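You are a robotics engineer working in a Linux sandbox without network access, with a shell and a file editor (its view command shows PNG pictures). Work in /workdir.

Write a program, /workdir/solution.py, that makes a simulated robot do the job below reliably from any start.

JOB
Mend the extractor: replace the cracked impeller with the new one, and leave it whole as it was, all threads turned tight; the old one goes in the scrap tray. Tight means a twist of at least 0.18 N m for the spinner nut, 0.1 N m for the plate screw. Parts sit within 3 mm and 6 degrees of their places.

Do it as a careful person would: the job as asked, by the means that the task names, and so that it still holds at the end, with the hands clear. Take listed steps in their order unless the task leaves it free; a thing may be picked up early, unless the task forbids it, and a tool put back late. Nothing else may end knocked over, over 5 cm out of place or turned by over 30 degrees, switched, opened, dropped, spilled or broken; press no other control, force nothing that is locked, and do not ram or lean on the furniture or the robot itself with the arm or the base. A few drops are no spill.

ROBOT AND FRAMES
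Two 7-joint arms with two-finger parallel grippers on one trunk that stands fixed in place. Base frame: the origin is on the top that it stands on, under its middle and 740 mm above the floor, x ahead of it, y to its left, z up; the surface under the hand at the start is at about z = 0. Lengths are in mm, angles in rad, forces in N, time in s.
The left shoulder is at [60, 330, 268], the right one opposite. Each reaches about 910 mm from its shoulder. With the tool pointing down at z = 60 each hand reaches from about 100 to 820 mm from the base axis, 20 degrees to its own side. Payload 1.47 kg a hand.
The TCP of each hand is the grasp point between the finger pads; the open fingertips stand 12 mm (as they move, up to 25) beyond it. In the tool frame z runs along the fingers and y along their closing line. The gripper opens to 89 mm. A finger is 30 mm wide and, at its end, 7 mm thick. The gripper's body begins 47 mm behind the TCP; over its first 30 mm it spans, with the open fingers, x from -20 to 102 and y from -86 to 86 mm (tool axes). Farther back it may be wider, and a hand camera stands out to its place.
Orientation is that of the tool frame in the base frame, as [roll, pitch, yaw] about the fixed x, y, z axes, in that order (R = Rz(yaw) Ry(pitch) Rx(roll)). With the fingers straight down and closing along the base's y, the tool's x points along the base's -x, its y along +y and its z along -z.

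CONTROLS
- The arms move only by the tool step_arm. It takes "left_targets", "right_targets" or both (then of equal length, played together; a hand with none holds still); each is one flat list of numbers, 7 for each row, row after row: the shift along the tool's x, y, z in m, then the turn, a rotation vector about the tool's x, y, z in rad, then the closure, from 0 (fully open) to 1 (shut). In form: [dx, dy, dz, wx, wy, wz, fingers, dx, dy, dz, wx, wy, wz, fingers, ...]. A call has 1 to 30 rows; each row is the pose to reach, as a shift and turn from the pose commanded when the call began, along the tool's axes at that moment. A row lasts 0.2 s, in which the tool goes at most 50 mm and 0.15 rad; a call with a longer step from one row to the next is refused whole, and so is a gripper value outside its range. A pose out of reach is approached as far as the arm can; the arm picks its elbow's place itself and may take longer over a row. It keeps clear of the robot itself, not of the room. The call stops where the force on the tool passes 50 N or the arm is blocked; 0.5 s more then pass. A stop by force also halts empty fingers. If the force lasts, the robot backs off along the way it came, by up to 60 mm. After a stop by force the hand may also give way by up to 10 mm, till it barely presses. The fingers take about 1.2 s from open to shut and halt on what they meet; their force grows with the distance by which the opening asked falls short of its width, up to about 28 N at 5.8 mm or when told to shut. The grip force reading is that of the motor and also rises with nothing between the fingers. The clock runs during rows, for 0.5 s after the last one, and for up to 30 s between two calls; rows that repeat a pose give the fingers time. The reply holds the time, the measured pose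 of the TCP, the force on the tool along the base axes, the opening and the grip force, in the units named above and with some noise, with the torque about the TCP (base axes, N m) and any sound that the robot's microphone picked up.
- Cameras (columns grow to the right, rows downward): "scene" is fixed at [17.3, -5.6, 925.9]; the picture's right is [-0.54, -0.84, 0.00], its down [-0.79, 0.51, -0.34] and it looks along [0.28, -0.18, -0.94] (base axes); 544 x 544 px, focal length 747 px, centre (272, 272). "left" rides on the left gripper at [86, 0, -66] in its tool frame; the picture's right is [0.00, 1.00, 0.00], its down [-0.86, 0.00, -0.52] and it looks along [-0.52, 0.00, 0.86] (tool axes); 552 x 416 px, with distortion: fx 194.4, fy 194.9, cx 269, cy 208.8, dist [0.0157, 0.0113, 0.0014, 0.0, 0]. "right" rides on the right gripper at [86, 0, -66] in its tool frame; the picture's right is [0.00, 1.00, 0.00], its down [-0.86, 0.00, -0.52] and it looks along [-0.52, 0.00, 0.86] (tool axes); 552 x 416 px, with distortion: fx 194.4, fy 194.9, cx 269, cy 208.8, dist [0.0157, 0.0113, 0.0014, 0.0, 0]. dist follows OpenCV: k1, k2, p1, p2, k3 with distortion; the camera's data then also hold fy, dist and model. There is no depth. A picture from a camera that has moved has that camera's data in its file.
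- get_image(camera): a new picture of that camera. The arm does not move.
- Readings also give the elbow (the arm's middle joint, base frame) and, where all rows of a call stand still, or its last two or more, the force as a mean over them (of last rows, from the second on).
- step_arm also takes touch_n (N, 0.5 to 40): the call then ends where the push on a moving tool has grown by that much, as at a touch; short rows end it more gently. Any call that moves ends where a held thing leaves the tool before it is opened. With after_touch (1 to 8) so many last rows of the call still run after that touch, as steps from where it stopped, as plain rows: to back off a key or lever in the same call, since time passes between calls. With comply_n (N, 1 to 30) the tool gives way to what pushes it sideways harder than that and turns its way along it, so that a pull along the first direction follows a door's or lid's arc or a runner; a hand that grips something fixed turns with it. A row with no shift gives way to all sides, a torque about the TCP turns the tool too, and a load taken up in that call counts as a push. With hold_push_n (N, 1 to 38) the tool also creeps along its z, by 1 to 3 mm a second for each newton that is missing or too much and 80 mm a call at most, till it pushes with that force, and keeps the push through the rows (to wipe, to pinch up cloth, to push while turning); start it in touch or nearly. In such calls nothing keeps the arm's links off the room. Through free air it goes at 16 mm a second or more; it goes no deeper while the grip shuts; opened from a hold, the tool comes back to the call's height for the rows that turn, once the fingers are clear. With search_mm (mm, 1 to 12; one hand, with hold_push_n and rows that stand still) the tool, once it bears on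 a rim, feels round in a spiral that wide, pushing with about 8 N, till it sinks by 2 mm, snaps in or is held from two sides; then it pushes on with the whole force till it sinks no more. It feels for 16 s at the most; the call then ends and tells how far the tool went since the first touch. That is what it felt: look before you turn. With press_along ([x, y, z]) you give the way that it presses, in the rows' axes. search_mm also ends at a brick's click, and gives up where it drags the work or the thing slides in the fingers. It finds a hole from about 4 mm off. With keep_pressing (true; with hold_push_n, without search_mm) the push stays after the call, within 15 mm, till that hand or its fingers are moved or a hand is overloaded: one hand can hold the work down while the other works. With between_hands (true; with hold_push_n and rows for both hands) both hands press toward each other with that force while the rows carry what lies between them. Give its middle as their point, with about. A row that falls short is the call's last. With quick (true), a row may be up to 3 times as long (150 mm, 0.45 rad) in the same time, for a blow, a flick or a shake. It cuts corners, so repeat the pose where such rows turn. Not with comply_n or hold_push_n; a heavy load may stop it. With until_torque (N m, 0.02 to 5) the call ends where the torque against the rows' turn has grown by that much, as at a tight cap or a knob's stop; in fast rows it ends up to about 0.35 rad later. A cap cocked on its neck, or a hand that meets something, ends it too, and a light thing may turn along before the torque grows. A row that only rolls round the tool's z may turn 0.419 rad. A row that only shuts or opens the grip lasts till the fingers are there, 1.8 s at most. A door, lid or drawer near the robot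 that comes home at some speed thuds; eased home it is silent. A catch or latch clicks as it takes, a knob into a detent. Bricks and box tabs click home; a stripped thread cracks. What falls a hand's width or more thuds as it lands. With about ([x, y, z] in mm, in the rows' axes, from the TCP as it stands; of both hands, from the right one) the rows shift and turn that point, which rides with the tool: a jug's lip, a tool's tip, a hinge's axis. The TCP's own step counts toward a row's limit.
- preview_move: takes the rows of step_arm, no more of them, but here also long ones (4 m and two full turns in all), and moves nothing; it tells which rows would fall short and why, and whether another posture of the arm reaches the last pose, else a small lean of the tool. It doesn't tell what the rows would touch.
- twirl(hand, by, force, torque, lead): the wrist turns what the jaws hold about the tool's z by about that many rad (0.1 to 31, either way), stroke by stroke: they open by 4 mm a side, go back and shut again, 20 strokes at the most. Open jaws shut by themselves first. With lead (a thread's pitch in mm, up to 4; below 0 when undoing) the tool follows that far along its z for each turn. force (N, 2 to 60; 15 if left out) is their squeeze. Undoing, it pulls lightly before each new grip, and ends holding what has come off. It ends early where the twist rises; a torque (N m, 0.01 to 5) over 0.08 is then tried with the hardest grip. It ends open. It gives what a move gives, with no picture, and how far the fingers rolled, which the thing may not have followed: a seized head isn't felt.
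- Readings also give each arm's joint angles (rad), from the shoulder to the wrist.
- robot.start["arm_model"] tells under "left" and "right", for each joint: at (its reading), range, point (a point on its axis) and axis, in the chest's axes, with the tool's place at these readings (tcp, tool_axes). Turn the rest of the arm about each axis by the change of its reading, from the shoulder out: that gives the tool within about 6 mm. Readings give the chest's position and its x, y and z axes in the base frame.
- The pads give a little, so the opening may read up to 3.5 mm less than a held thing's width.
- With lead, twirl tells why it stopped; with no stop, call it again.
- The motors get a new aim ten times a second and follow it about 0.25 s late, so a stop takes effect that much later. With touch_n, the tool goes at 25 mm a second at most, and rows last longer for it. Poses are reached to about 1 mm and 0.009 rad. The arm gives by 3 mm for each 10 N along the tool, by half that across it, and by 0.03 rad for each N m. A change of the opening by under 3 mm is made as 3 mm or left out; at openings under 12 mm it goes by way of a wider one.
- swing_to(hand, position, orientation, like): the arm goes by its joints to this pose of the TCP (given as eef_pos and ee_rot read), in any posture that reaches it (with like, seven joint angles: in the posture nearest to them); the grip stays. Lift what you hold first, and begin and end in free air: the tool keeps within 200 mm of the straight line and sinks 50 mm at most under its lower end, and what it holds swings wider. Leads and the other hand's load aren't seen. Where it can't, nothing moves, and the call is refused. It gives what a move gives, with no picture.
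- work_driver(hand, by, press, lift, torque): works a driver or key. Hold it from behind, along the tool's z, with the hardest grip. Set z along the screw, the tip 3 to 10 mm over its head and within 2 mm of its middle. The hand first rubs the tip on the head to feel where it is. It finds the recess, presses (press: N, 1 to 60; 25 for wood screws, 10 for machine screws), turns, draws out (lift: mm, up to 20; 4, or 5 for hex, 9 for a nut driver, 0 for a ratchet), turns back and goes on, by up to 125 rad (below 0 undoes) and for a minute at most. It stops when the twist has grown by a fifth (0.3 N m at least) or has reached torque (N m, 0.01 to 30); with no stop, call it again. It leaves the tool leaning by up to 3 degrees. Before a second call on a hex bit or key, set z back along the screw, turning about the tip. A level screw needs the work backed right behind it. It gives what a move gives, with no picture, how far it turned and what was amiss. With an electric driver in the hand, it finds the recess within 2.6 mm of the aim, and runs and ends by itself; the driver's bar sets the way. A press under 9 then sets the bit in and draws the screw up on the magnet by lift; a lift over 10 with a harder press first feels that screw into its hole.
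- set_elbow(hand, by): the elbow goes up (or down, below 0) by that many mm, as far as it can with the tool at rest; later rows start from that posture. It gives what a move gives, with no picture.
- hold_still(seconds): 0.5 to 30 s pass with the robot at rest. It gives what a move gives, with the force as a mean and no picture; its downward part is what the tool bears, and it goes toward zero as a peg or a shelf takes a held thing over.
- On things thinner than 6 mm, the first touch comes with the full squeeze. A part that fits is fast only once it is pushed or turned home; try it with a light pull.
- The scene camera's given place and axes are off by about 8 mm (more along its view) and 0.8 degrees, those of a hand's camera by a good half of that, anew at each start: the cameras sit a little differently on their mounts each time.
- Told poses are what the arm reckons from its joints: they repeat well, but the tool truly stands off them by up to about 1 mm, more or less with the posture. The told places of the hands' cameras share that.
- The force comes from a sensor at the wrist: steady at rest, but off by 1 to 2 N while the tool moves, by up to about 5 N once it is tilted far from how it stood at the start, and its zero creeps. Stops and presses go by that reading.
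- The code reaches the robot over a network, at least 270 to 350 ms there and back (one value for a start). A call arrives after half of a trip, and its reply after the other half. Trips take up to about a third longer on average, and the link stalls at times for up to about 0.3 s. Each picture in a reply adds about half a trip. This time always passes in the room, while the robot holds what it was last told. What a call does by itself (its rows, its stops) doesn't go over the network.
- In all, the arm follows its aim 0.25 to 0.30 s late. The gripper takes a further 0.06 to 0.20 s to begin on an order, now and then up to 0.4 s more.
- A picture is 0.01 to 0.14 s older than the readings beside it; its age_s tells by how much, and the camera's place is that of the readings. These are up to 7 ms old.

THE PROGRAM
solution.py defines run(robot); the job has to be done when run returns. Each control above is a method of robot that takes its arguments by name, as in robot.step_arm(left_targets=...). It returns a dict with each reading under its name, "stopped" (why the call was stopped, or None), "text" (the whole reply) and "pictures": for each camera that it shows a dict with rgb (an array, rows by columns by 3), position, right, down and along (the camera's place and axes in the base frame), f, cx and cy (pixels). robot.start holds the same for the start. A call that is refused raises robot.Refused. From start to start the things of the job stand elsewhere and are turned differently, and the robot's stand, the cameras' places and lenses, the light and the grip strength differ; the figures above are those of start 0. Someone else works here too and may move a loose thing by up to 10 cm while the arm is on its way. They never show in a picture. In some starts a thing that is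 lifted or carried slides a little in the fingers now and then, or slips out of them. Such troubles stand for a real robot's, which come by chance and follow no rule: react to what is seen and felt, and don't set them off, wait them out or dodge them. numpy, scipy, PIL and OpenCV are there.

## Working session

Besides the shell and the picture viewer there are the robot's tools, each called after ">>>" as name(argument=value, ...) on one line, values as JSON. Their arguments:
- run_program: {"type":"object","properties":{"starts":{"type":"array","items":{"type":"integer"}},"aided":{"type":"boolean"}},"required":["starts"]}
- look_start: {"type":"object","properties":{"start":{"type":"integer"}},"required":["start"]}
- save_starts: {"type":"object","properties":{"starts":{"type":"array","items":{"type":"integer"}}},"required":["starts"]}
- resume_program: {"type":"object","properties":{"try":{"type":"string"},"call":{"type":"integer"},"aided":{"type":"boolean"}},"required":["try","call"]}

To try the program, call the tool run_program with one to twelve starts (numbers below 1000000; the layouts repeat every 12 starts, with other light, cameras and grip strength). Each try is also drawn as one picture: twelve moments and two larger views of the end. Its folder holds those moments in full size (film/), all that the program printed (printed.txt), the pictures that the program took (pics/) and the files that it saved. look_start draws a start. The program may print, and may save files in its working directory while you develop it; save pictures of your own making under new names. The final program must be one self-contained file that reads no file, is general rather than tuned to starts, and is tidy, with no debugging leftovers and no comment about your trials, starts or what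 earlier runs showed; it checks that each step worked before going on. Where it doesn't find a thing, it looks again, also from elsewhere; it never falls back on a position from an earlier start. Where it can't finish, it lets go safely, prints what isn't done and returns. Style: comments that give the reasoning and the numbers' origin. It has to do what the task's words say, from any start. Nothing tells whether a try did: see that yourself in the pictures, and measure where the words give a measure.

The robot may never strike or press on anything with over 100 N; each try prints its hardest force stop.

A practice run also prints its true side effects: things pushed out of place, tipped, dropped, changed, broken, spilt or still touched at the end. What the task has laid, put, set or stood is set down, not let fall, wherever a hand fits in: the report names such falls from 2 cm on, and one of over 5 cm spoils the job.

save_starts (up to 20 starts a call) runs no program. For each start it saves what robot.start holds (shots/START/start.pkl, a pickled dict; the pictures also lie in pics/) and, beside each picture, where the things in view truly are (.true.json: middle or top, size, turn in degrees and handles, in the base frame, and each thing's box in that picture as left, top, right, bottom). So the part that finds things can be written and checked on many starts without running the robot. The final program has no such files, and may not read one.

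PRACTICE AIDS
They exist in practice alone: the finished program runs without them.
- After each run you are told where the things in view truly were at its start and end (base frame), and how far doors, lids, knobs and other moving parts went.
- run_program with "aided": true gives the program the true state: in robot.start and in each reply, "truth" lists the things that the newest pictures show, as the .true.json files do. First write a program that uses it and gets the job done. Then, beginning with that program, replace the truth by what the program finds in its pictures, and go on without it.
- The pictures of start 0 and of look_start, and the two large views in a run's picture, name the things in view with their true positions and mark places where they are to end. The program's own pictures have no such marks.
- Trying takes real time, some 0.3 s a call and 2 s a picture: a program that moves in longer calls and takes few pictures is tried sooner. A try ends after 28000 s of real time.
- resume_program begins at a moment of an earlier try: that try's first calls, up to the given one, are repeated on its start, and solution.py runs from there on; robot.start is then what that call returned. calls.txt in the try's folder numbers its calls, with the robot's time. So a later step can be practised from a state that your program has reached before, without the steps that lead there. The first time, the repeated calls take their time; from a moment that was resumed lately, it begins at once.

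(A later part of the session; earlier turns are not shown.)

>>> run_program(starts=[132,133,134,135,136,137,138,139,140,141,142,143], aided=true)

```text
start 132: the program ran to its end; ended at 1291 s after 673 calls; force stops 0; side effects: none; picture: runs/046_start132/film.png
truly, at the start (base frame, mm): fan housing middle [237.0, -176.0, 31.0], turned -102.0 degrees; new impeller middle [190.0, 25.0, 17.0], turned -106.0 degrees; inlet plate middle [220.0, -173.0, 59.0], turned -102.0 degrees; spinner nut middle [220.0, -173.0, 52.0], turned -102.0 degrees; plate screw middle [208.0, -233.0, 51.0], turned -102.0 degrees; fan grille middle [220.0, -173.0, 73.0], turned -102.0 degrees; cracked impeller middle [220.0, -173.0, 29.0], turned -102.0 degrees; scrap tray top [234.0, -389.0, 4.0], turned -109.0 degrees; fan leaflet middle [525.0, -156.0, 133.0], turned -93.0 degrees; scrap tray middle [234.0, -389.0, 15.0], turned -109.0 degrees
truly, at the end (base frame, mm): fan housing middle [238.0, -174.0, 31.0], turned -98.0 degrees; new impeller middle [222.0, -172.0, 29.0], turned -115.0 degrees; spinner nut middle [221.0, -171.0, 52.0], turned 8.0 degrees; fan grille middle [319.0, 159.0, 16.0], turned -33.0 degrees; cracked impeller middle [231.0, -368.0, 21.0], turned 91.0 degrees; scrap tray top [234.0, -389.0, 4.0], turned -109.0 degrees; cross screwdriver middle [91.0, -514.0, 114.0], turned -124.0 degrees
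While x on: the plate and its screws don't go into their places.
While freeing the hands: there is no free spot for the plate.
While freeing the hands: there is no free spot for the plate.
While freeing the hands: there is no free spot for the plate.
While x on: the plate is not to be seen.
While x on: no hand can reach the plate.
While x on: no hand can reach the plate.
While x on: no hand can reach the plate.
While x on: no hand can reach the plate.
While x on: no hand can reach the plate.
While x on: no hand can reach the plate.
While x on: no hand can reach the plate.
While x on: no hand can reach the plate.
While x on: no hand can reach the plate.
While x on: no hand can reach the plate.
While x on: no hand can reach the plate.
While putting on the plate: no hand can reach the plate.
While putting on the plate: no hand can reach the plate.
While putting on the plate: no hand can reach the plate.
While putting on the plate: no hand can reach the plate.
While putting on the plate: no hand can reach the plate.
While putting on the plate: no hand can reach the plate.
== FAILED putting on the plate

start 133: the program ran to its end; ended at 3715 s after 2079 calls; force stops 0; side effects: none; picture: runs/046_start133/film.png
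truly, at the start (base frame, mm): fan housing middle [175.0, -135.0, 31.0], turned -29.0 degrees; new impeller middle [182.0, 126.0, 17.0], turned -155.0 degrees; inlet plate middle [167.0, -150.0, 59.0], turned -29.0 degrees; plate screw middle [220.0, -179.0, 51.0], turned -29.0 degrees; fan grille middle [167.0, -150.0, 73.0], turned -29.0 degrees; cracked impeller middle [167.0, -150.0, 29.0], turned -29.0 degrees; scrap tray top [322.0, -402.0, 4.0], turned -68.0 degrees; fan leaflet middle [492.0, -60.0, 133.0], turned -77.0 degrees; scrap tray middle [322.0, -402.0, 15.0], turned -68.0 degrees
truly, at the end (base frame, mm): fan housing middle [171.0, -146.0, 31.0], turned -31.0 degrees; new impeller middle [163.0, -161.0, 29.0], turned -163.0 degrees; inlet plate middle [163.0, -161.0, 59.0], turned -31.0 degrees; spinner nut middle [162.0, -161.0, 52.0], turned -150.0 degrees; plate screw middle [109.0, -124.0, 59.0], turned 36.0 degrees; plate screw middle [227.0, -172.0, 60.0], turned 88.0 degrees; fan grille middle [309.0, 247.0, 16.0], turned 38.0 degrees; cracked impeller middle [337.0, -417.0, 21.0], turned -113.0 degrees; scrap tray top [322.0, -402.0, 4.0], turned -68.0 degrees; screwdriver stand middle [119.0, -489.0, 43.0], turned -77.0 degrees; cross screwdriver middle [161.0, -567.0, 11.0], turned 97.0 degrees; scrap tray middle [322.0, -402.0, 15.0], turned -68.0 degrees
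While undoing the plate screws: no hand can reach the driver.
While x on: right hand: stopped in row 5 (right hand): the held thing left the tool; the commanded pose is now the measured one.
While x on: the plate and its screws don't go into their places.
While x on: the plate and its screws don't go into their places.
While x on: the plate and its screws don't go into their places.
While x on: the plate and its screws don't go into their places.
While x on: the plate and its screws don't go into their places.
While putting on the plate: the plate and its screws don't go into their places.
While putting on the plate: the plate and its screws don't go into their places.
While putting on the plate: right hand: stopped in row 6 (right hand): the held thing left the tool; the commanded pose is now the measured one.
While tightening the plate screws: the driver's tip and the screw are not where they should be.
While tightening the plate screws: the driver's tip and the screw are not where they should be.
While tightening the plate screws: the driver's tip and the screw are not where they should be.
While tightening the plate screws: the driver's tip and the screw are not where they should be.
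While tightening the plate screws: the driver's tip and the screw are not where they should be.
While freeing the hands: the driver's tip and the bore are not where they should be.
While freeing the hands: the driver's tip and the bore are not where they should be.
While freeing the hands: the driver's tip and the bore are not where they should be.
== FAILED tightening the plate screws

start 134: the program ran to its end; ended at 1937 s after 937 calls; force stops 0; side effects: none; picture: runs/046_start134/film.png
truly, at the start (base frame, mm): fan housing middle [193.0, -96.0, 31.0], turned -77.0 degrees; new impeller middle [158.0, 90.0, 17.0], turned -149.0 degrees; inlet plate middle [176.0, -100.0, 59.0], turned -77.0 degrees; fan grille middle [176.0, -100.0, 73.0], turned -77.0 degrees; cracked impeller middle [176.0, -100.0, 29.0], turned -77.0 degrees; scrap tray top [313.0, -310.0, 4.0], turned -108.0 degrees; fan leaflet middle [460.0, 15.0, 133.0], turned -94.0 degrees; scrap tray middle [313.0, -310.0, 15.0], turned -108.0 degrees
truly, at the end (base frame, mm): fan housing middle [192.0, -97.0, 31.0], turned -75.0 degrees; new impeller middle [176.0, -102.0, 29.0], turned -156.0 degrees; inlet plate middle [176.0, -102.0, 59.0], turned -75.0 degrees; spinner nut middle [175.0, -102.0, 52.0], turned 141.0 degrees; plate screw middle [191.0, -161.0, 51.0], turned 6.0 degrees; fan grille middle [175.0, -102.0, 73.0], turned -75.0 degrees; cracked impeller middle [325.0, -296.0, 21.0], turned -135.0 degrees; scrap tray top [313.0, -310.0, 4.0], turned -108.0 degrees; cross screwdriver middle [112.0, -427.0, 114.0], turned -87.0 degrees
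== DONE

start 135: the program ran to its end; ended at 1908 s after 1037 calls; force stops 0; side effects: none; picture: runs/046_start135/film.png
truly, at the start (base frame, mm): fan housing middle [184.0, -141.0, 31.0], turned -97.0 degrees; new impeller middle [214.0, 71.0, 17.0], turned 61.0 degrees; inlet plate middle [167.0, -139.0, 59.0], turned -97.0 degrees; spinner nut middle [167.0, -139.0, 52.0], turned -97.0 degrees; plate screw middle [159.0, -199.0, 51.0], turned -97.0 degrees; fan grille middle [167.0, -139.0, 73.0], turned -97.0 degrees; cracked impeller middle [167.0, -139.0, 29.0], turned -97.0 degrees; scrap tray top [239.0, -436.0, 4.0], turned -75.0 degrees; fan leaflet middle [496.0, -272.0, 133.0], turned -79.0 degrees; cross screwdriver middle [61.0, -460.0, 114.0], turned -66.0 degrees; scrap tray middle [239.0, -436.0, 15.0], turned -75.0 degrees; screwdriver stand middle [51.0, -499.0, 43.0], turned -61.0 degrees
truly, at the end (base frame, mm): fan housing middle [181.0, -137.0, 31.0], turned -97.0 degrees; new impeller middle [164.0, -134.0, 29.0], turned 54.0 degrees; inlet plate middle [586.0, 165.0, 7.0], turned -167.0 degrees; spinner nut middle [164.0, -135.0, 52.0], turned 165.0 degrees; plate screw middle [641.0, 182.0, 7.0], turned 78.0 degrees; plate screw middle [531.0, 154.0, 7.0], turned 108.0 degrees; fan grille middle [400.0, 80.0, 16.0], turned -101.0 degrees; cracked impeller middle [250.0, -450.0, 21.0], turned 179.0 degrees; scrap tray top [239.0, -436.0, 4.0], turned -75.0 degrees; fan leaflet middle [496.0, -272.0, 133.0], turned -79.0 degrees; cross screwdriver middle [61.0, -461.0, 114.0], turned -67.0 degrees
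While x on: the plate and its screws don't go into their places.
While x on: the plate and its screws don't go into their places.
While freeing the hands: there is no free spot for the plate.
While freeing the hands: there is no free spot for the plate.
While freeing the hands: there is no free spot for the plate.
While putting on the plate: there is no way to the housing with the plate.
While freeing the hands: there is no free spot for the plate.
While freeing the hands: there is no free spot for the plate.
While freeing the hands: there is no free spot for the plate.
== FAILED putting on the plate

start 136: the program ran to its end; ended at 5333 s after 2838 calls; force stops 0; side effects: xf plate on the floor; xf screw0 on the floor; xf screw1 on the floor; picture: runs/046_start136/film.png
truly, at the start (base frame, mm): fan housing middle [241.0, -50.0, 31.0], turned 51.0 degrees; new impeller middle [10.0, -165.0, 17.0], turned -151.0 degrees; inlet plate middle [255.0, -61.0, 59.0], turned 51.0 degrees; fan grille middle [255.0, -61.0, 73.0], turned 51.0 degrees; cracked impeller middle [255.0, -61.0, 29.0], turned 51.0 degrees; scrap tray top [126.0, 174.0, 4.0], turned 95.0 degrees; cross screwdriver middle [292.0, 350.0, 114.0], turned 117.0 degrees
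truly, at the end (base frame, mm): fan housing middle [239.0, -48.0, 31.0], turned 52.0 degrees; new impeller middle [252.0, -58.0, 29.0], turned 150.0 degrees; inlet plate middle [866.0, 240.0, -733.0], turned 140.0 degrees; spinner nut middle [253.0, -59.0, 52.0], turned -35.0 degrees; fan grille middle [299.0, 160.0, 16.0], turned 92.0 degrees; cracked impeller middle [120.0, 157.0, 21.0], turned -23.0 degrees; scrap tray top [126.0, 174.0, 4.0], turned 95.0 degrees; cross screwdriver middle [293.0, 348.0, 114.0], turned 129.0 degrees
While undoing the plate screws: the driver slid in the fingers.
While x on: the plate and its screws don't go into their places.
While x on: the plate and its screws don't go into their places.
While x on: the plate and its screws don't go into their places.
While x on: the plate and its screws don't go into their places.
While x on: the plate and its screws don't go into their places.
While x on: the plate and its screws don't go into their places.
While freeing the hands: left hand: stopped in row 19 (left hand): the held thing left the tool; the commanded pose is now the measured one.
While x off: the plate is not to be seen.
While x off: the plate is not to be seen.
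While x off: the plate is not to be seen.
While x off: the plate is not to be seen.
While x off: the plate is not to be seen.
While x off: the plate is not to be seen.
While x on: the plate is not to be seen.
While x on: the plate is not to be seen.
While x on: the plate is not to be seen.
While x on: the plate is not to be seen.
While x on: the plate is not to be seen.
While x on: the plate is not to be seen.
While x off: the plate is not to be seen.
While x off: the plate is not to be seen.
While x off: the plate is not to be seen.
While x off: the plate is not to be seen.
While x off: the plate is not to be seen.
While x off: the plate is not to be seen.
While x on: the plate is not to be seen.
While x on: the plate is not to be seen.
While x on: the plate is not to be seen.
While x on: the plate is not to be seen.
While x on: the plate is not to be seen.
While x on: the plate is not to be seen.
While x off: the plate is not to be seen.
While x off: the plate is not to be seen.
While x off: the plate is not to be seen.
While x off: the plate is not to be seen.
While x off: the plate is not to be seen.
While x off: the plate is not to be seen.
While putting on the plate: the plate is not to be seen.
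While putting on the plate: the plate is not to be seen.
While putting on the plate: the plate is not to be seen.
While putting on the plate: the plate is not to be seen.
While putting on the plate: the plate is not to be seen.
While putting on the plate: the plate is not to be seen.
== FAILED putting on the plate

start 137: the program ran to its end; ended at 2653 s after 1567 calls; force stops 0; side effects: none; picture: runs/046_start137/film.png
truly, at the start (base frame, mm): fan housing middle [230.0, -57.0, 31.0], turned -110.0 degrees; new impeller middle [121.0, 131.0, 17.0], turned 90.0 degrees; inlet plate middle [214.0, -51.0, 59.0], turned -110.0 degrees; spinner nut middle [214.0, -51.0, 52.0], turned -110.0 degrees; plate screw middle [235.0, 6.0, 51.0], turned -110.0 degrees; plate screw middle [193.0, -109.0, 51.0], turned -110.0 degrees; fan grille middle [214.0, -51.0, 73.0], turned -110.0 degrees; cracked impeller middle [214.0, -51.0, 29.0], turned -110.0 degrees; scrap tray top [241.0, -305.0, 4.0], turned -89.0 degrees; fan leaflet middle [483.0, -150.0, 133.0], turned -94.0 degrees; scrap tray middle [241.0, -305.0, 15.0], turned -89.0 degrees; screwdriver stand middle [172.0, -467.0, 43.0], turned -84.0 degrees
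truly, at the end (base frame, mm): fan housing middle [229.0, -55.0, 31.0], turned -107.0 degrees; new impeller middle [212.0, -50.0, 29.0], turned 96.0 degrees; inlet plate middle [400.0, -520.0, 7.0], turned 167.0 degrees; spinner nut middle [212.0, -50.0, 52.0], turned 108.0 degrees; plate screw middle [243.0, 43.0, 4.0], turned 156.0 degrees; plate screw middle [344.0, -511.0, 7.0], turned 10.0 degrees; fan grille middle [299.0, 180.0, 16.0], turned -61.0 degrees; cracked impeller middle [233.0, -286.0, 21.0], turned -113.0 degrees; scrap tray top [241.0, -305.0, 4.0], turned -89.0 degrees; cross screwdriver middle [197.0, -435.0, 114.0], turned -81.0 degrees
While putting on the plate: the plate and its screws don't go into their places.
While putting on the plate: the plate and its screws don't go into their places.
While putting on the plate: the plate and its screws don't go into their places.
While putting on the plate: the plate and its screws don't go into their places.
While putting on the plate: the plate and its screws don't go into their places.
While putting on the plate: the plate and its screws don't go into their places.
== FAILED putting on the plate

start 138: the program ran to its end; ended at 1673 s after 833 calls; force stops 0; side effects: none; picture: runs/046_start138/film.png
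truly, at the start (base frame, mm): fan housing middle [185.0, -31.0, 31.0], turned -36.0 degrees; new impeller middle [210.0, 236.0, 17.0], turned -103.0 degrees; inlet plate middle [175.0, -45.0, 59.0], turned -36.0 degrees; spinner nut middle [175.0, -45.0, 52.0], turned -36.0 degrees; plate screw middle [225.0, -81.0, 51.0], turned -36.0 degrees; fan grille middle [175.0, -45.0, 73.0], turned -36.0 degrees; cracked impeller middle [175.0, -45.0, 29.0], turned -36.0 degrees; scrap tray top [270.0, -271.0, 4.0], turned -83.0 degrees; cross screwdriver middle [198.0, -421.0, 114.0], turned -98.0 degrees; fan leaflet middle [495.0, -136.0, 133.0], turned -89.0 degrees; scrap tray middle [270.0, -271.0, 15.0], turned -83.0 degrees; screwdriver stand middle [169.0, -449.0, 43.0], turned -93.0 degrees
truly, at the end (base frame, mm): fan housing middle [186.0, -33.0, 31.0], turned -35.0 degrees; new impeller middle [176.0, -47.0, 29.0], turned -92.0 degrees; inlet plate middle [177.0, -47.0, 59.0], turned -35.0 degrees; fan grille middle [176.0, -48.0, 73.0], turned -35.0 degrees; cracked impeller middle [259.0, -254.0, 21.0], turned -22.0 degrees; scrap tray top [270.0, -271.0, 4.0], turned -83.0 degrees; cross screwdriver middle [197.0, -421.0, 114.0], turned -81.0 degrees
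== DONE

start 139: the program ran to its end; ended at 2278 s after 1151 calls; force stops 0; side effects: none; picture: runs/046_start139/film.png
truly, at the start (base frame, mm): fan housing middle [85.0, 158.0, 31.0], turned -96.0 degrees; new impeller middle [265.0, 260.0, 17.0], turned -82.0 degrees; inlet plate middle [67.0, 160.0, 59.0], turned -96.0 degrees; fan grille middle [67.0, 160.0, 73.0], turned -96.0 degrees; cracked impeller middle [67.0, 160.0, 29.0], turned -96.0 degrees; scrap tray top [276.0, -66.0, 4.0], turned -104.0 degrees; fan leaflet middle [486.0, 38.0, 133.0], turned -94.0 degrees; scrap tray middle [276.0, -66.0, 15.0], turned -104.0 degrees
truly, at the end (base frame, mm): fan housing middle [87.0, 160.0, 31.0], turned -95.0 degrees; new impeller middle [70.0, 160.0, 29.0], turned -64.0 degrees; inlet plate middle [70.0, 161.0, 59.0], turned -95.0 degrees; spinner nut middle [70.0, 161.0, 52.0], turned 5.0 degrees; plate screw middle [75.0, 222.0, 51.0], turned 42.0 degrees; plate screw middle [65.0, 100.0, 51.0], turned -25.0 degrees; fan grille middle [70.0, 161.0, 73.0], turned -95.0 degrees; cracked impeller middle [278.0, -87.0, 21.0], turned -135.0 degrees; scrap tray top [276.0, -66.0, 4.0], turned -104.0 degrees
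While x on: the plate and its screws don't go into their places.
== DONE

start 140: the program ran to its end; ended at 1816 s after 873 calls; force stops 0; side effects: none; picture: runs/046_start140/film.png
truly, at the start (base frame, mm): fan housing middle [204.0, -123.0, 31.0], turned -44.0 degrees; new impeller middle [289.0, 82.0, 17.0], turned 147.0 degrees; inlet plate middle [192.0, -135.0, 59.0], turned -44.0 degrees; spinner nut middle [192.0, -135.0, 52.0], turned -44.0 degrees; plate screw middle [148.0, -93.0, 51.0], turned -44.0 degrees; plate screw middle [235.0, -178.0, 51.0], turned -44.0 degrees; fan grille middle [192.0, -135.0, 73.0], turned -44.0 degrees; cracked impeller middle [192.0, -135.0, 29.0], turned -44.0 degrees; scrap tray top [233.0, -438.0, 4.0], turned -102.0 degrees; fan leaflet middle [504.0, -170.0, 133.0], turned -93.0 degrees; scrap tray middle [233.0, -438.0, 15.0], turned -102.0 degrees
truly, at the end (base frame, mm): fan housing middle [208.0, -115.0, 31.0], turned -40.0 degrees; new impeller middle [197.0, -129.0, 29.0], turned 109.0 degrees; inlet plate middle [198.0, -128.0, 59.0], turned -40.0 degrees; spinner nut middle [197.0, -129.0, 52.0], turned 114.0 degrees; fan grille middle [197.0, -129.0, 73.0], turned -40.0 degrees; cracked impeller middle [238.0, -457.0, 21.0], turned -135.0 degrees; scrap tray top [233.0, -438.0, 4.0], turned -102.0 degrees
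== DONE

start 141: the program ran to its end; ended at 5526 s after 3131 calls; force stops 0; side effects: none; picture: runs/046_start141/film.png
truly, at the start (base frame, mm): fan housing middle [191.0, 111.0, 31.0], turned -97.0 degrees; new impeller middle [216.0, 406.0, 17.0], turned -167.0 degrees; inlet plate middle [174.0, 113.0, 59.0], turned -97.0 degrees; fan grille middle [174.0, 113.0, 73.0], turned -97.0 degrees; cracked impeller middle [174.0, 113.0, 29.0], turned -97.0 degrees; scrap tray top [246.0, -119.0, 4.0], turned -90.0 degrees; fan leaflet middle [472.0, 102.0, 133.0], turned -99.0 degrees; cross screwdriver middle [133.0, -106.0, 114.0], turned -97.0 degrees; scrap tray middle [246.0, -119.0, 15.0], turned -90.0 degrees
truly, at the end (base frame, mm): fan housing middle [195.0, 111.0, 31.0], turned -97.0 degrees; new impeller middle [178.0, 113.0, 29.0], turned 118.0 degrees; inlet plate middle [121.0, 602.0, 7.0], turned 68.0 degrees; spinner nut middle [178.0, 114.0, 52.0], turned 83.0 degrees; plate screw middle [5.0, 660.0, 9.0], turned 142.0 degrees; fan grille middle [381.0, 461.0, 16.0], turned 22.0 degrees; cracked impeller middle [236.0, -101.0, 21.0], turned -90.0 degrees; scrap tray top [246.0, -119.0, 4.0], turned -90.0 degrees; cross screwdriver middle [132.0, -106.0, 114.0], turned -77.0 degrees
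While x on: left hand: stopped in row 6 (left hand): the held thing left the tool; the commanded pose is now the measured one.
While x on: the plate and its screws don't go into their places.
While x on: the plate and its screws don't go into their places.
While x on: the plate and its screws don't go into their places.
While x on: the plate and its screws don't go into their places.
While x on: the plate and its screws don't go into their places.
While x on: the plate and its screws don't go into their places.
While x on: the plate and its screws don't go into their places.
While x on: the plate and its screws don't go into their places.
While x on: the plate and its screws don't go into their places.
While x on: the plate and its screws don't go into their places.
While x on: left hand: stopped in row 5 (left hand): the held thing left the tool; the commanded pose is now the measured one.
While putting on the plate: the plate and its screws don't go into their places.
While putting on the plate: the plate and its screws don't go into their places.
While putting on the plate: left hand: stopped in row 5 (left hand): the held thing left the tool; the commanded pose is now the measured one.
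While putting on the plate: the plate and its screws don't go into their places.
While putting on the plate: the plate and its screws don't go into their places.
While putting on the plate: the plate and its screws don't go into their places.
== FAILED putting on the plate

start 142: the program ran to its end; ended at 6715 s after 3994 calls; force stops 0; side effects: none; picture: runs/046_start142/film.png
truly, at the start (base frame, mm): fan housing middle [89.0, -154.0, 31.0], turned -87.0 degrees; new impeller middle [133.0, 2.0, 17.0], turned 165.0 degrees; inlet plate middle [72.0, -155.0, 59.0], turned -87.0 degrees; fan grille middle [72.0, -155.0, 73.0], turned -87.0 degrees; cracked impeller middle [72.0, -155.0, 29.0], turned -87.0 degrees; scrap tray top [227.0, -358.0, 4.0], turned -82.0 degrees; fan leaflet middle [437.0, -250.0, 133.0], turned -85.0 degrees; scrap tray middle [227.0, -358.0, 15.0], turned -82.0 degrees; screwdriver stand middle [43.0, -494.0, 43.0], turned -90.0 degrees
truly, at the end (base frame, mm): fan housing middle [170.0, -155.0, 31.0], turned -86.0 degrees; new impeller middle [153.0, -156.0, 29.0], turned 102.0 degrees; inlet plate middle [172.0, 1.0, 42.0], turned -117.0 degrees; spinner nut middle [153.0, -157.0, 52.0], turned 147.0 degrees; plate screw middle [126.0, 128.0, 4.0], turned -85.0 degrees; fan grille middle [300.0, 80.0, 16.0], turned -75.0 degrees; cracked impeller middle [215.0, -338.0, 21.0], turned -67.0 degrees; scrap tray top [227.0, -358.0, 4.0], turned -82.0 degrees; fan leaflet middle [437.0, -250.0, 133.0], turned -85.0 degrees; cross screwdriver middle [70.0, -465.0, 114.0], turned -89.0 degrees
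While x on: the plate and its screws don't go into their places.
While x on: the plate and its screws don't go into their places.
While x on: the plate and its screws don't go into their places.
While x on: the plate and its screws don't go into their places.
While x on: the plate and its screws don't go into their places.
While x on: the plate and its screws don't go into their places.
While x on: the plate and its screws don't go into their places.
While x on: the plate and its screws don't go into their places.
While x on: the plate and its screws don't go into their places.
While x on: the plate and its screws don't go into their places.
While x on: the plate and its screws don't go into their places.
While x on: the plate and its screws don't go into their places.
While x on: the plate and its screws don't go into their places.
While x on: the plate and its screws don't go into their places.
While x on: the plate and its screws don't go into their places.
While x on: the plate and its screws don't go into their places.
While x on: the plate and its screws don't go into their places.
While x on: the plate and its screws don't go into their places.
While putting on the plate: the plate and its screws don't go into their places.
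While freeing the hands: left hand: stopped in row 7 (left hand): the held thing left the tool; the commanded pose is now the measured one.
While putting on the plate: the fingers don't get hold of the plate.
While putting on the plate: the fingers don't get hold of the plate.
While putting on the plate: the fingers don't get hold of the plate.
While putting on the plate: the fingers don't get hold of the plate.
While putting on the plate: the fingers don't get hold of the plate.
== FAILED putting on the plate

start 143: the program ran to its end; ended at 2286 s after 1179 calls; force stops 0; side effects: none; picture: runs/046_start143/film.png
truly, at the start (base frame, mm): fan housing middle [231.0, -185.0, 31.0], turned -87.0 degrees; new impeller middle [176.0, 11.0, 17.0], turned 114.0 degrees; inlet plate middle [214.0, -186.0, 59.0], turned -87.0 degrees; spinner nut middle [214.0, -186.0, 52.0], turned -87.0 degrees; plate screw middle [218.0, -247.0, 51.0], turned -87.0 degrees; fan grille middle [214.0, -186.0, 73.0], turned -87.0 degrees; cracked impeller middle [214.0, -186.0, 29.0], turned -87.0 degrees; scrap tray top [271.0, -408.0, 4.0], turned -91.0 degrees; fan leaflet middle [497.0, -119.0, 133.0], turned -84.0 degrees; scrap tray middle [271.0, -408.0, 15.0], turned -91.0 degrees; screwdriver stand middle [98.0, -518.0, 43.0], turned -82.0 degrees
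truly, at the end (base frame, mm): fan housing middle [230.0, -187.0, 31.0], turned -87.0 degrees; new impeller middle [176.0, 11.0, 17.0], turned 114.0 degrees; inlet plate middle [213.0, -188.0, 59.0], turned -87.0 degrees; spinner nut middle [213.0, -188.0, 52.0], turned -87.0 degrees; plate screw middle [210.0, -127.0, 57.0], turned 104.0 degrees; plate screw middle [220.0, -252.0, 59.0], turned 44.0 degrees; fan grille middle [221.0, 179.0, 16.0], turned -107.0 degrees; cracked impeller middle [213.0, -188.0, 29.0], turned -87.0 degrees; scrap tray top [271.0, -408.0, 4.0], turned -91.0 degrees; cross screwdriver middle [122.0, -484.0, 114.0], turned -97.0 degrees
While undoing the plate screws: the driver's tip and the screw are not where they should be.
While x on: the plate and its screws don't go into their places.
While freeing the hands: there is no free spot for the plate.
While freeing the hands: there is no free spot for the plate.
While freeing the hands: there is no free spot for the plate.
While x on: the fingers don't get hold of the plate.
While x on: the fingers don't get hold of the plate.
While x on: the fingers don't get hold of the plate.
While x on: the fingers don't get hold of the plate.
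While x on: the fingers don't get hold of the plate.
While x on: the fingers don't get hold of the plate.
While x on: the fingers don't get hold of the plate.
While x on: the fingers don't get hold of the plate.
While x on: the fingers don't get hold of the plate.
While x on: the plate and its screws don't go into their places.
While freeing the hands: there is no free spot for the plate.
While freeing the hands: there is no free spot for the plate.
While freeing the hands: there is no free spot for the plate.
While taking off the spinner nut: the fingers don't get hold of the nut.
While taking off the spinner nut: the fingers don't get hold of the nut.
While taking off the spinner nut: the fingers don't get hold of the nut.
While taking off the spinner nut: the fingers don't get hold of the nut.
While taking off the spinner nut: the fingers don't get hold of the nut.
While taking off the spinner nut: the fingers don't get hold of the nut.
== FAILED taking off the spinner nut
```

```bash
cd /workdir; for s in 132 134 135 137 138 139 140 143; do echo "--- $s"; grep -E "^X|^While|^== STEP 8" runs/046_start$s/log.txt | head -42 | sed 's/^X *//; s/stray //; s/, /,/g; s/\.0,/,/g; s/While.*: the/!/' | cut -c1-60 | tr '\n' ';' | sed 's/;trial/\ntrial/g; s/;== STEP/\nSTEP/'; echo; done
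```

```text
--- 132
trial 0;2.4 z 59.1 [(59,0),(58,0)] [(60,0)];4.7 z 59.0 [(57,0),(61,3)] [(60,3)];1.9 z 58.7 [(60,2),(57,0)] [(60,2)];inf z 51.5 [(57,0),(57,0)] [(52,0)];inf z 59.2 [(61,3),(64,79)] [(60,3)];0.7 z 59.3 [(59,0),(68,77)] [(60,0)];inf z 51.4 [(57,0),(60,77)] [(52,0)];2.4 z 59.2 [(58,0),(68,77)] [(60,0)];1.7 z 59.2 [(58,5),(68,78)] [(60,1)];4.2 z 59.4 [(61,4),(63,80)] [(60,4)];4.1 z 59.2 [(61,4),(62,79)] [(59,4)];1.9 z 59.4 [(59,4),(65,78)] [(60,2)];4.5 z 59.5 [(58,5),(65,78)] [(59,1)];4.5 z 59.4 [(59,4),(64,78)] [(59,2)];! plate and its screws don't go into their places.;!re is no free spot for the plate.;!re is no free spot for the plate.;!re is no free spot for the plate.
trial 1;! plate is not to be seen.;While x on: no hand can reach the plate.;While x on: no hand can reach the plate.;While x on: no hand can reach the plate.;While x on: no hand can reach the plate.;While x on: no hand can reach the plate.
trial 2;While x on: no hand can reach the plate.;While x on: no hand can reach the plate.;While x on: no hand can reach the plate.;While x on: no hand can reach the plate.;While x on: no hand can reach the plate.;While x on: no hand can reach the plate.
STEP 8 putting on the plate at call 658 cpu 35;While putting on the plate: no hand can reach the plate.;While putting on the plate: no hand can reach the plate.;While putting on the plate: no hand can reach the plate.;While putting on the plate: no hand can reach the plate.;While putting on the plate: no hand can reach the plate.;While putting on the plate: no hand can reach the plate.;
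--- 134
trial 0;1.4 z 59.0 [(58,0),(58,0)] [(60,0)];1.7 z 51.6 [(57,0),(57,0)] [(52,0)];end [(57,0),(57,0)] [(52,0)]
trial 1;2.3 z 58.7 [(59,1),(57,0)] [(59,1)];1.3 z 59.4 [(59,0),(58,0)] [(60,0)];4.1 z 52.0 [(57,0),(57,0)] [(52,0)];end [(57,0),(57,0)] [(52,0)]
trial 2;3.7 z 59.3 [(61,3),(57,0)] [(60,3)];1.4 z 59.1 [(59,0),(58,0)] [(60,0)];2.1 z 51.5 [(57,0),(57,0)] [(52,0)];end [(57,0),(57,0)] [(52,0)]
STEP 8 putting on the plate at call 605 cpu 31;inf z 58.1 [(57,0),(60,21)] [(59,1)];5.7 z 59.5 [(57,0),(62,3)] [(60,3)];1.8 z 59.1 [(58,0),(59,0)] [(60,0)];2.2 z 51.5 [(57,0),(57,0)] [(52,0)];
--- 135
trial 0;3.3 z 59.3 [(59,0),(59,0)] [(60,0)];1.0 z 58.6 [(58,0),(59,0)] [(60,0)];1.8 z 51.2 [(57,0),(57,0)] [(52,0)];end [(57,0),(57,0)] [(52,0)]
trial 1;7.8 z 58.2 [(60,21),(59,0)] [(60,0)];3.0 z 59.2 [(59,0),(59,0)] [(60,0)];0.9 z 59.5 [(59,0),(60,0)] [(61,0)];1.7 z 51.4 [(57,0),(57,0)] [(52,0)];end [(57,0),(57,0)] [(52,0)]
trial 2;1.7 z 58.9 [(57,0),(60,1)] [(60,1)];inf z 51.5 [(57,0),(58,30)] [(52,0)];0.7 z 58.5 [(58,0),(66,67)] [(59,0)];10.6 z 51.6 [(57,0),(59,67)] [(52,0)];0.7 z 58.6 [(58,0),(66,67)] [(59,0)];9.4 z 51.5 [(57,0),(59,67)] [(52,0)];0.7 z 58.5 [(58,1),(67,67)] [(60,1)];8.0 z 50.7 [(57,0),(59,67)] [(52,0)];0.5 z 58.7 [(58,1),(67,67)] [(60,1)];11.3 z 50.8 [(57,0),(59,67)] [(52,0)];0.7 z 59.1 [(59,1),(69,66)] [(61,1)];7.8 z 50.2 [(57,0),(59,67)] [(52,0)];1.4 z 59.2 [(60,0),(69,67)] [(62,0)];7.9 z 49.9 [(57,0),(59,66)] [(52,0)];3.1 z 58.9 [(59,0),(67,67)] [(61,0)];0.3 z 59.1 [(59,1),(66,67)] [(60,1)];10.4 z 51.9 [(57,0),(59,67)] [(52,0)];0.7 z 59.1 [(58,0),(66,66)] [(59,0)];10.4 z 51.5 [(57,0),(59,66)] [(52,0)];1.5 z 58.8 [(58,0),(66,66)] [(59,0)];10.0 z 51.6 [(57,0),(59,66)] [(52,0)];0.5 z 59.0 [(58,1),(67,66)] [(60,1)];11.3 z 51.4 [(57,0),(59,66)] [(52,0)];!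 plate and its screws don't go into their places.;4.0 z 59.2 [(59,0),(67,72)] [(60,0)];2.2 z 59.3 [(57,0),(68,73)] [(59,1)];7.5 z 58.0 [(57,0),(66,67)] [(59,1)];0.9 z 57.5 [(57,0),(65,67)] [(58,0)];11.3 z 51.7 [(57,0),(59,67)] [(52,0)];0.3 z 58.0 [(57,0),(66,68)] [(59,0)];
--- 137
trial 0;1.2 z 58.7 [(58,0),(58,0)] [(59,0)];3.1 z 51.6 [(57,0),(57,0)] [(52,0)];end [(57,0),(57,0)] [(52,0)]
trial 1;1.3 z 58.1 [(57,0),(59,1)] [(59,1)];2.5 z 51.6 [(57,0),(57,0)] [(52,0)];end [(57,0),(57,0)] [(52,0)]
trial 2;7.0 z 58.5 [(60,21),(59,0)] [(60,0)];0.7 z 59.2 [(59,0),(59,0)] [(60,0)];2.0 z 51.4 [(57,0),(57,0)] [(52,0)];end [(57,0),(57,0)] [(52,0)]
STEP 8 putting on the plate at call 574 cpu 32;4.3 z 59.2 [(69,43),(57,0)] [(60,2)];2.1 z 59.0 [(66,46),(58,0)] [(59,0)];10.6 z 51.6 [(60,46),(57,0)] [(52,0)];1.1 z 58.9 [(66,46),(59,1)] [(60,1)];10.4 z 51.3 [(60,46),(57,0)] [(52,0)];0.7 z 59.5 [(67,46),(59,0)] [(60,0)];10.2 z 51.6 [(60,45),(57,0)] [(52,0)];2.7 z 58.9 [(66,47),(59,1)] [(59,1)];1.1 z 59.3 [(67,47),(60,0)] [(60,0)];inf z 51.4 [(60,48),(58,31)] [(52,0)];0.5 z 59.4 [(68,48),(59,0)] [(61,0)];10.6 z 51.3 [(60,47),(57,0)] [(52,0)];1.1 z 59.0 [(67,49),(59,0)] [(60,0)];11.3 z 51.5 [(60,50),(57,0)] [(52,0)];1.2 z 59.1 [(67,50),(58,0)] [(60,0)];11.3 z 51.7 [(60,50),(57,0)] [(52,0)];1.3 z 59.4 [(67,52),(59,0)] [(60,0)];11.3 z 51.4 [(60,52),(57,0)] [(52,0)];11.3 z 58.5 [(66,69),(59,0)] [(60,0)];0.7 z 59.0 [(66,69),(58,0)] [(59,0)];10.4 z 52.0 [(59,69),(57,0)] [(52,0)];! plate and its screws don't go into their places.;0.7 z 59.3 [(67,69),(59,0)] [(60,0)];9.2 z 51.6 [(59,69),(57,0)] [(52,0)];1.3 z 59.1 [(67,68),(58,0)] [(60,0)];10.9 z 52.0 [(59,69),(57,0)] [(52,0)];0.9 z 59.5 [(67,68),(59,0)] [(60,0)];9.4 z 51.3 [(59,68),(57,0)] [(52,0)];
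--- 138
trial 0;2.4 z 59.3 [(60,2),(57,0)] [(60,2)];2.7 z 58.1 [(57,0),(58,1)] [(59,1)];1.5 z 59.4 [(58,1),(60,1)] [(61,1)];2.8 z 51.2 [(57,0),(57,0)] [(52,0)];end [(57,0),(57,0)] [(52,0)]
trial 1;3.1 z 58.9 [(59,0),(59,0)] [(60,0)];0.3 z 59.2 [(58,0),(58,0)] [(60,0)];inf z 51.9 [(57,0),(57,0)] [(52,0)];1.4 z 58.6 [(58,0),(58,0)] [(60,0)];2.0 z 51.3 [(57,0),(57,0)] [(52,0)];end [(57,0),(57,0)] [(52,0)]
trial 2;2.7 z 58.4 [(57,0),(59,1)] [(59,1)];1.8 z 59.3 [(58,1),(59,1)] [(60,1)];2.7 z 51.5 [(57,0),(57,0)] [(52,0)];end [(57,0),(57,0)] [(52,0)]
STEP 8 putting on the plate at call 608 cpu 33;2.7 z 58.8 [(58,0),(58,0)] [(59,0)];1.7 z 58.1 [(59,1),(57,0)] [(59,1)];1.7 z 51.6 [(57,0),(57,0)] [(52,0)];
--- 139
trial 0;8.0 z 58.1 [(57,0),(60,16)] [(59,2)];7.7 z 59.4 [(58,16),(61,1)] [(60,2)];3.3 z 59.4 [(61,0),(61,1)] [(60,1)];4.5 z 59.2 [(61,1),(61,1)] [(61,1)];3.8 z 59.3 [(61,0),(61,1)] [(61,1)];3.7 z 59.4 [(61,0),(61,1)] [(61,1)];4.1 z 59.2 [(61,0),(61,1)] [(61,1)];3.7 z 59.1 [(61,0),(61,0)] [(60,1)];4.3 z 59.3 [(61,0),(61,0)] [(61,1)];3.7 z 59.5 [(61,0),(61,2)] [(61,1)];3.6 z 59.5 [(61,0),(61,2)] [(61,1)];4.1 z 59.2 [(61,0),(61,0)] [(61,1)];! plate and its screws don't go into their places.;2.8 z 58.4 [(58,0),(59,0)] [(60,0)];1.4 z 59.5 [(59,1),(60,1)] [(60,1)];3.1 z 51.7 [(57,0),(57,0)] [(52,0)];end [(57,0),(57,0)] [(52,0)]
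trial 1;3.9 z 59.1 [(60,3),(57,0)] [(60,3)];7.3 z 58.4 [(61,15),(57,0)] [(59,1)];5.0 z 58.5 [(62,2),(57,0)] [(58,3)];1.1 z 59.1 [(61,2),(58,1)] [(60,1)];7.3 z 52.0 [(57,0),(57,0)] [(52,0)];1.1 z 59.5 [(59,1),(59,1)] [(60,1)];2.2 z 51.7 [(57,0),(57,0)] [(52,0)];end [(57,0),(57,0)] [(52,0)]
trial 2;3.1 z 58.4 [(57,0),(59,1)] [(59,1)];1.5 z 58.8 [(59,0),(59,0)] [(60,0)];3.1 z 51.4 [(57,0),(57,0)] [(52,0)];end [(57,0),(57,0)] [(52,0)]
STEP 8 putting on the plate at call 783 cpu 41;2.0 z 59.1 [(57,0),(58,1)] [(59,1)];inf z 52.4 [(57,0),(57,0)] [(52,0)];3.0 z 59.1 [(59,1),(57,0)] [(59,1)];3.0 z 59.2 [(59,1),(57,0)] [(59,1)];3.7 z 58.5 [(59,1),(57,0)] [(59,1)];1.7 z 59.4 [(58,0),(58,0)] [(60,0)];inf z 52.1 [(57,0),(57,0)] [(52,0)];inf z 58.1 [(57,0),(57,0)] [(58,0)];2.1 z 59.2 [(57,0),(58,1)] [(59,1)];
--- 140
trial 0;1.7 z 58.2 [(57,0),(57,0)] [(58,0)];2.6 z 52.3 [(57,0),(57,0)] [(52,0)];end [(57,0),(57,0)] [(52,0)]
trial 1;2.3 z 58.9 [(59,2),(57,0)] [(59,2)];3.1 z 59.3 [(61,2),(57,0)] [(60,2)];1.2 z 58.3 [(57,0),(60,18)] [(59,1)];8.0 z 52.0 [(57,0),(58,28)] [(52,0)];2.8 z 58.6 [(59,1),(57,0)] [(59,1)];0.7 z 57.6 [(57,0),(57,0)] [(58,0)];1.5 z 51.8 [(57,0),(57,0)] [(52,0)];end [(57,0),(57,0)] [(52,0)]
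trial 2;2.4 z 58.5 [(57,0),(60,3)] [(59,3)];0.5 z 59.3 [(59,1),(57,0)] [(59,1)];1.9 z 51.9 [(57,0),(57,0)] [(52,0)];end [(57,0),(57,0)] [(52,0)]
STEP 8 putting on the plate at call 624 cpu 34;3.6 z 58.8 [(60,2),(57,0)] [(60,2)];2.5 z 59.0 [(60,2),(57,0)] [(59,2)];4.0 z 59.4 [(60,14),(59,0)] [(60,0)];1.2 z 59.0 [(59,1),(57,0)] [(59,1)];1.5 z 52.2 [(57,0),(57,0)] [(52,0)];
--- 143
! driver's tip and the screw are not where they should be.
trial 0;inf z 59.4 [(60,16),(59,0)] [(60,0)];8.4 z 59.1 [(62,3),(57,0)] [(61,3)];! plate and its screws don't go into their places.;!re is no free spot for the plate.;!re is no free spot for the plate.;!re is no free spot for the plate.
trial 1;! fingers don't get hold of the plate.;! fingers don't get hold of the plate.;! fingers don't get hold of the plate.;! fingers don't get hold of the plate.;! fingers don't get hold of the plate.;! fingers don't get hold of the plate.
trial 2;! fingers don't get hold of the plate.;! fingers don't get hold of the plate.;! fingers don't get hold of the plate.;2.2 z 57.9 [(57,0),(67,68)] [(59,1)];2.2 z 59.4 [(60,20),(67,69)] [(60,1)];1.1 z 59.4 [(58,1),(67,69)] [(60,1)];inf z 51.6 [(57,0),(59,65)] [(52,0)];0.7 z 58.8 [(58,0),(66,69)] [(59,0)];11.3 z 51.5 [(57,0),(59,56)] [(52,0)];inf z 59.5 [(59,1),(66,81)] [(60,1)];inf z 59.2 [(57,0),(67,88)] [(59,2)];1.2 z 58.9 [(58,0),(67,83)] [(60,0)];10.6 z 51.7 [(57,0),(60,66)] [(52,0)];2.9 z 59.1 [(59,0),(68,69)] [(61,0)];0.7 z 59.0 [(58,0),(67,69)] [(60,0)];11.3 z 51.7 [(57,0),(59,69)] [(52,0)];2.1 z 59.3 [(58,0),(66,71)] [(59,0)];inf z 51.8 [(57,0),(59,65)] [(52,0)];1.4 z 58.6 [(58,0),(66,64)] [(59,0)];inf z 51.9 [(57,0),(59,64)] [(52,0)];2.9 z 58.9 [(59,0),(67,64)] [(60,0)];! plate and its screws don't go into their places.;!re is no free spot for the plate.;!re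 is no free spot for the plate.;!re is no free spot for the plate.;! fingers don't get hold of the nut.;
```

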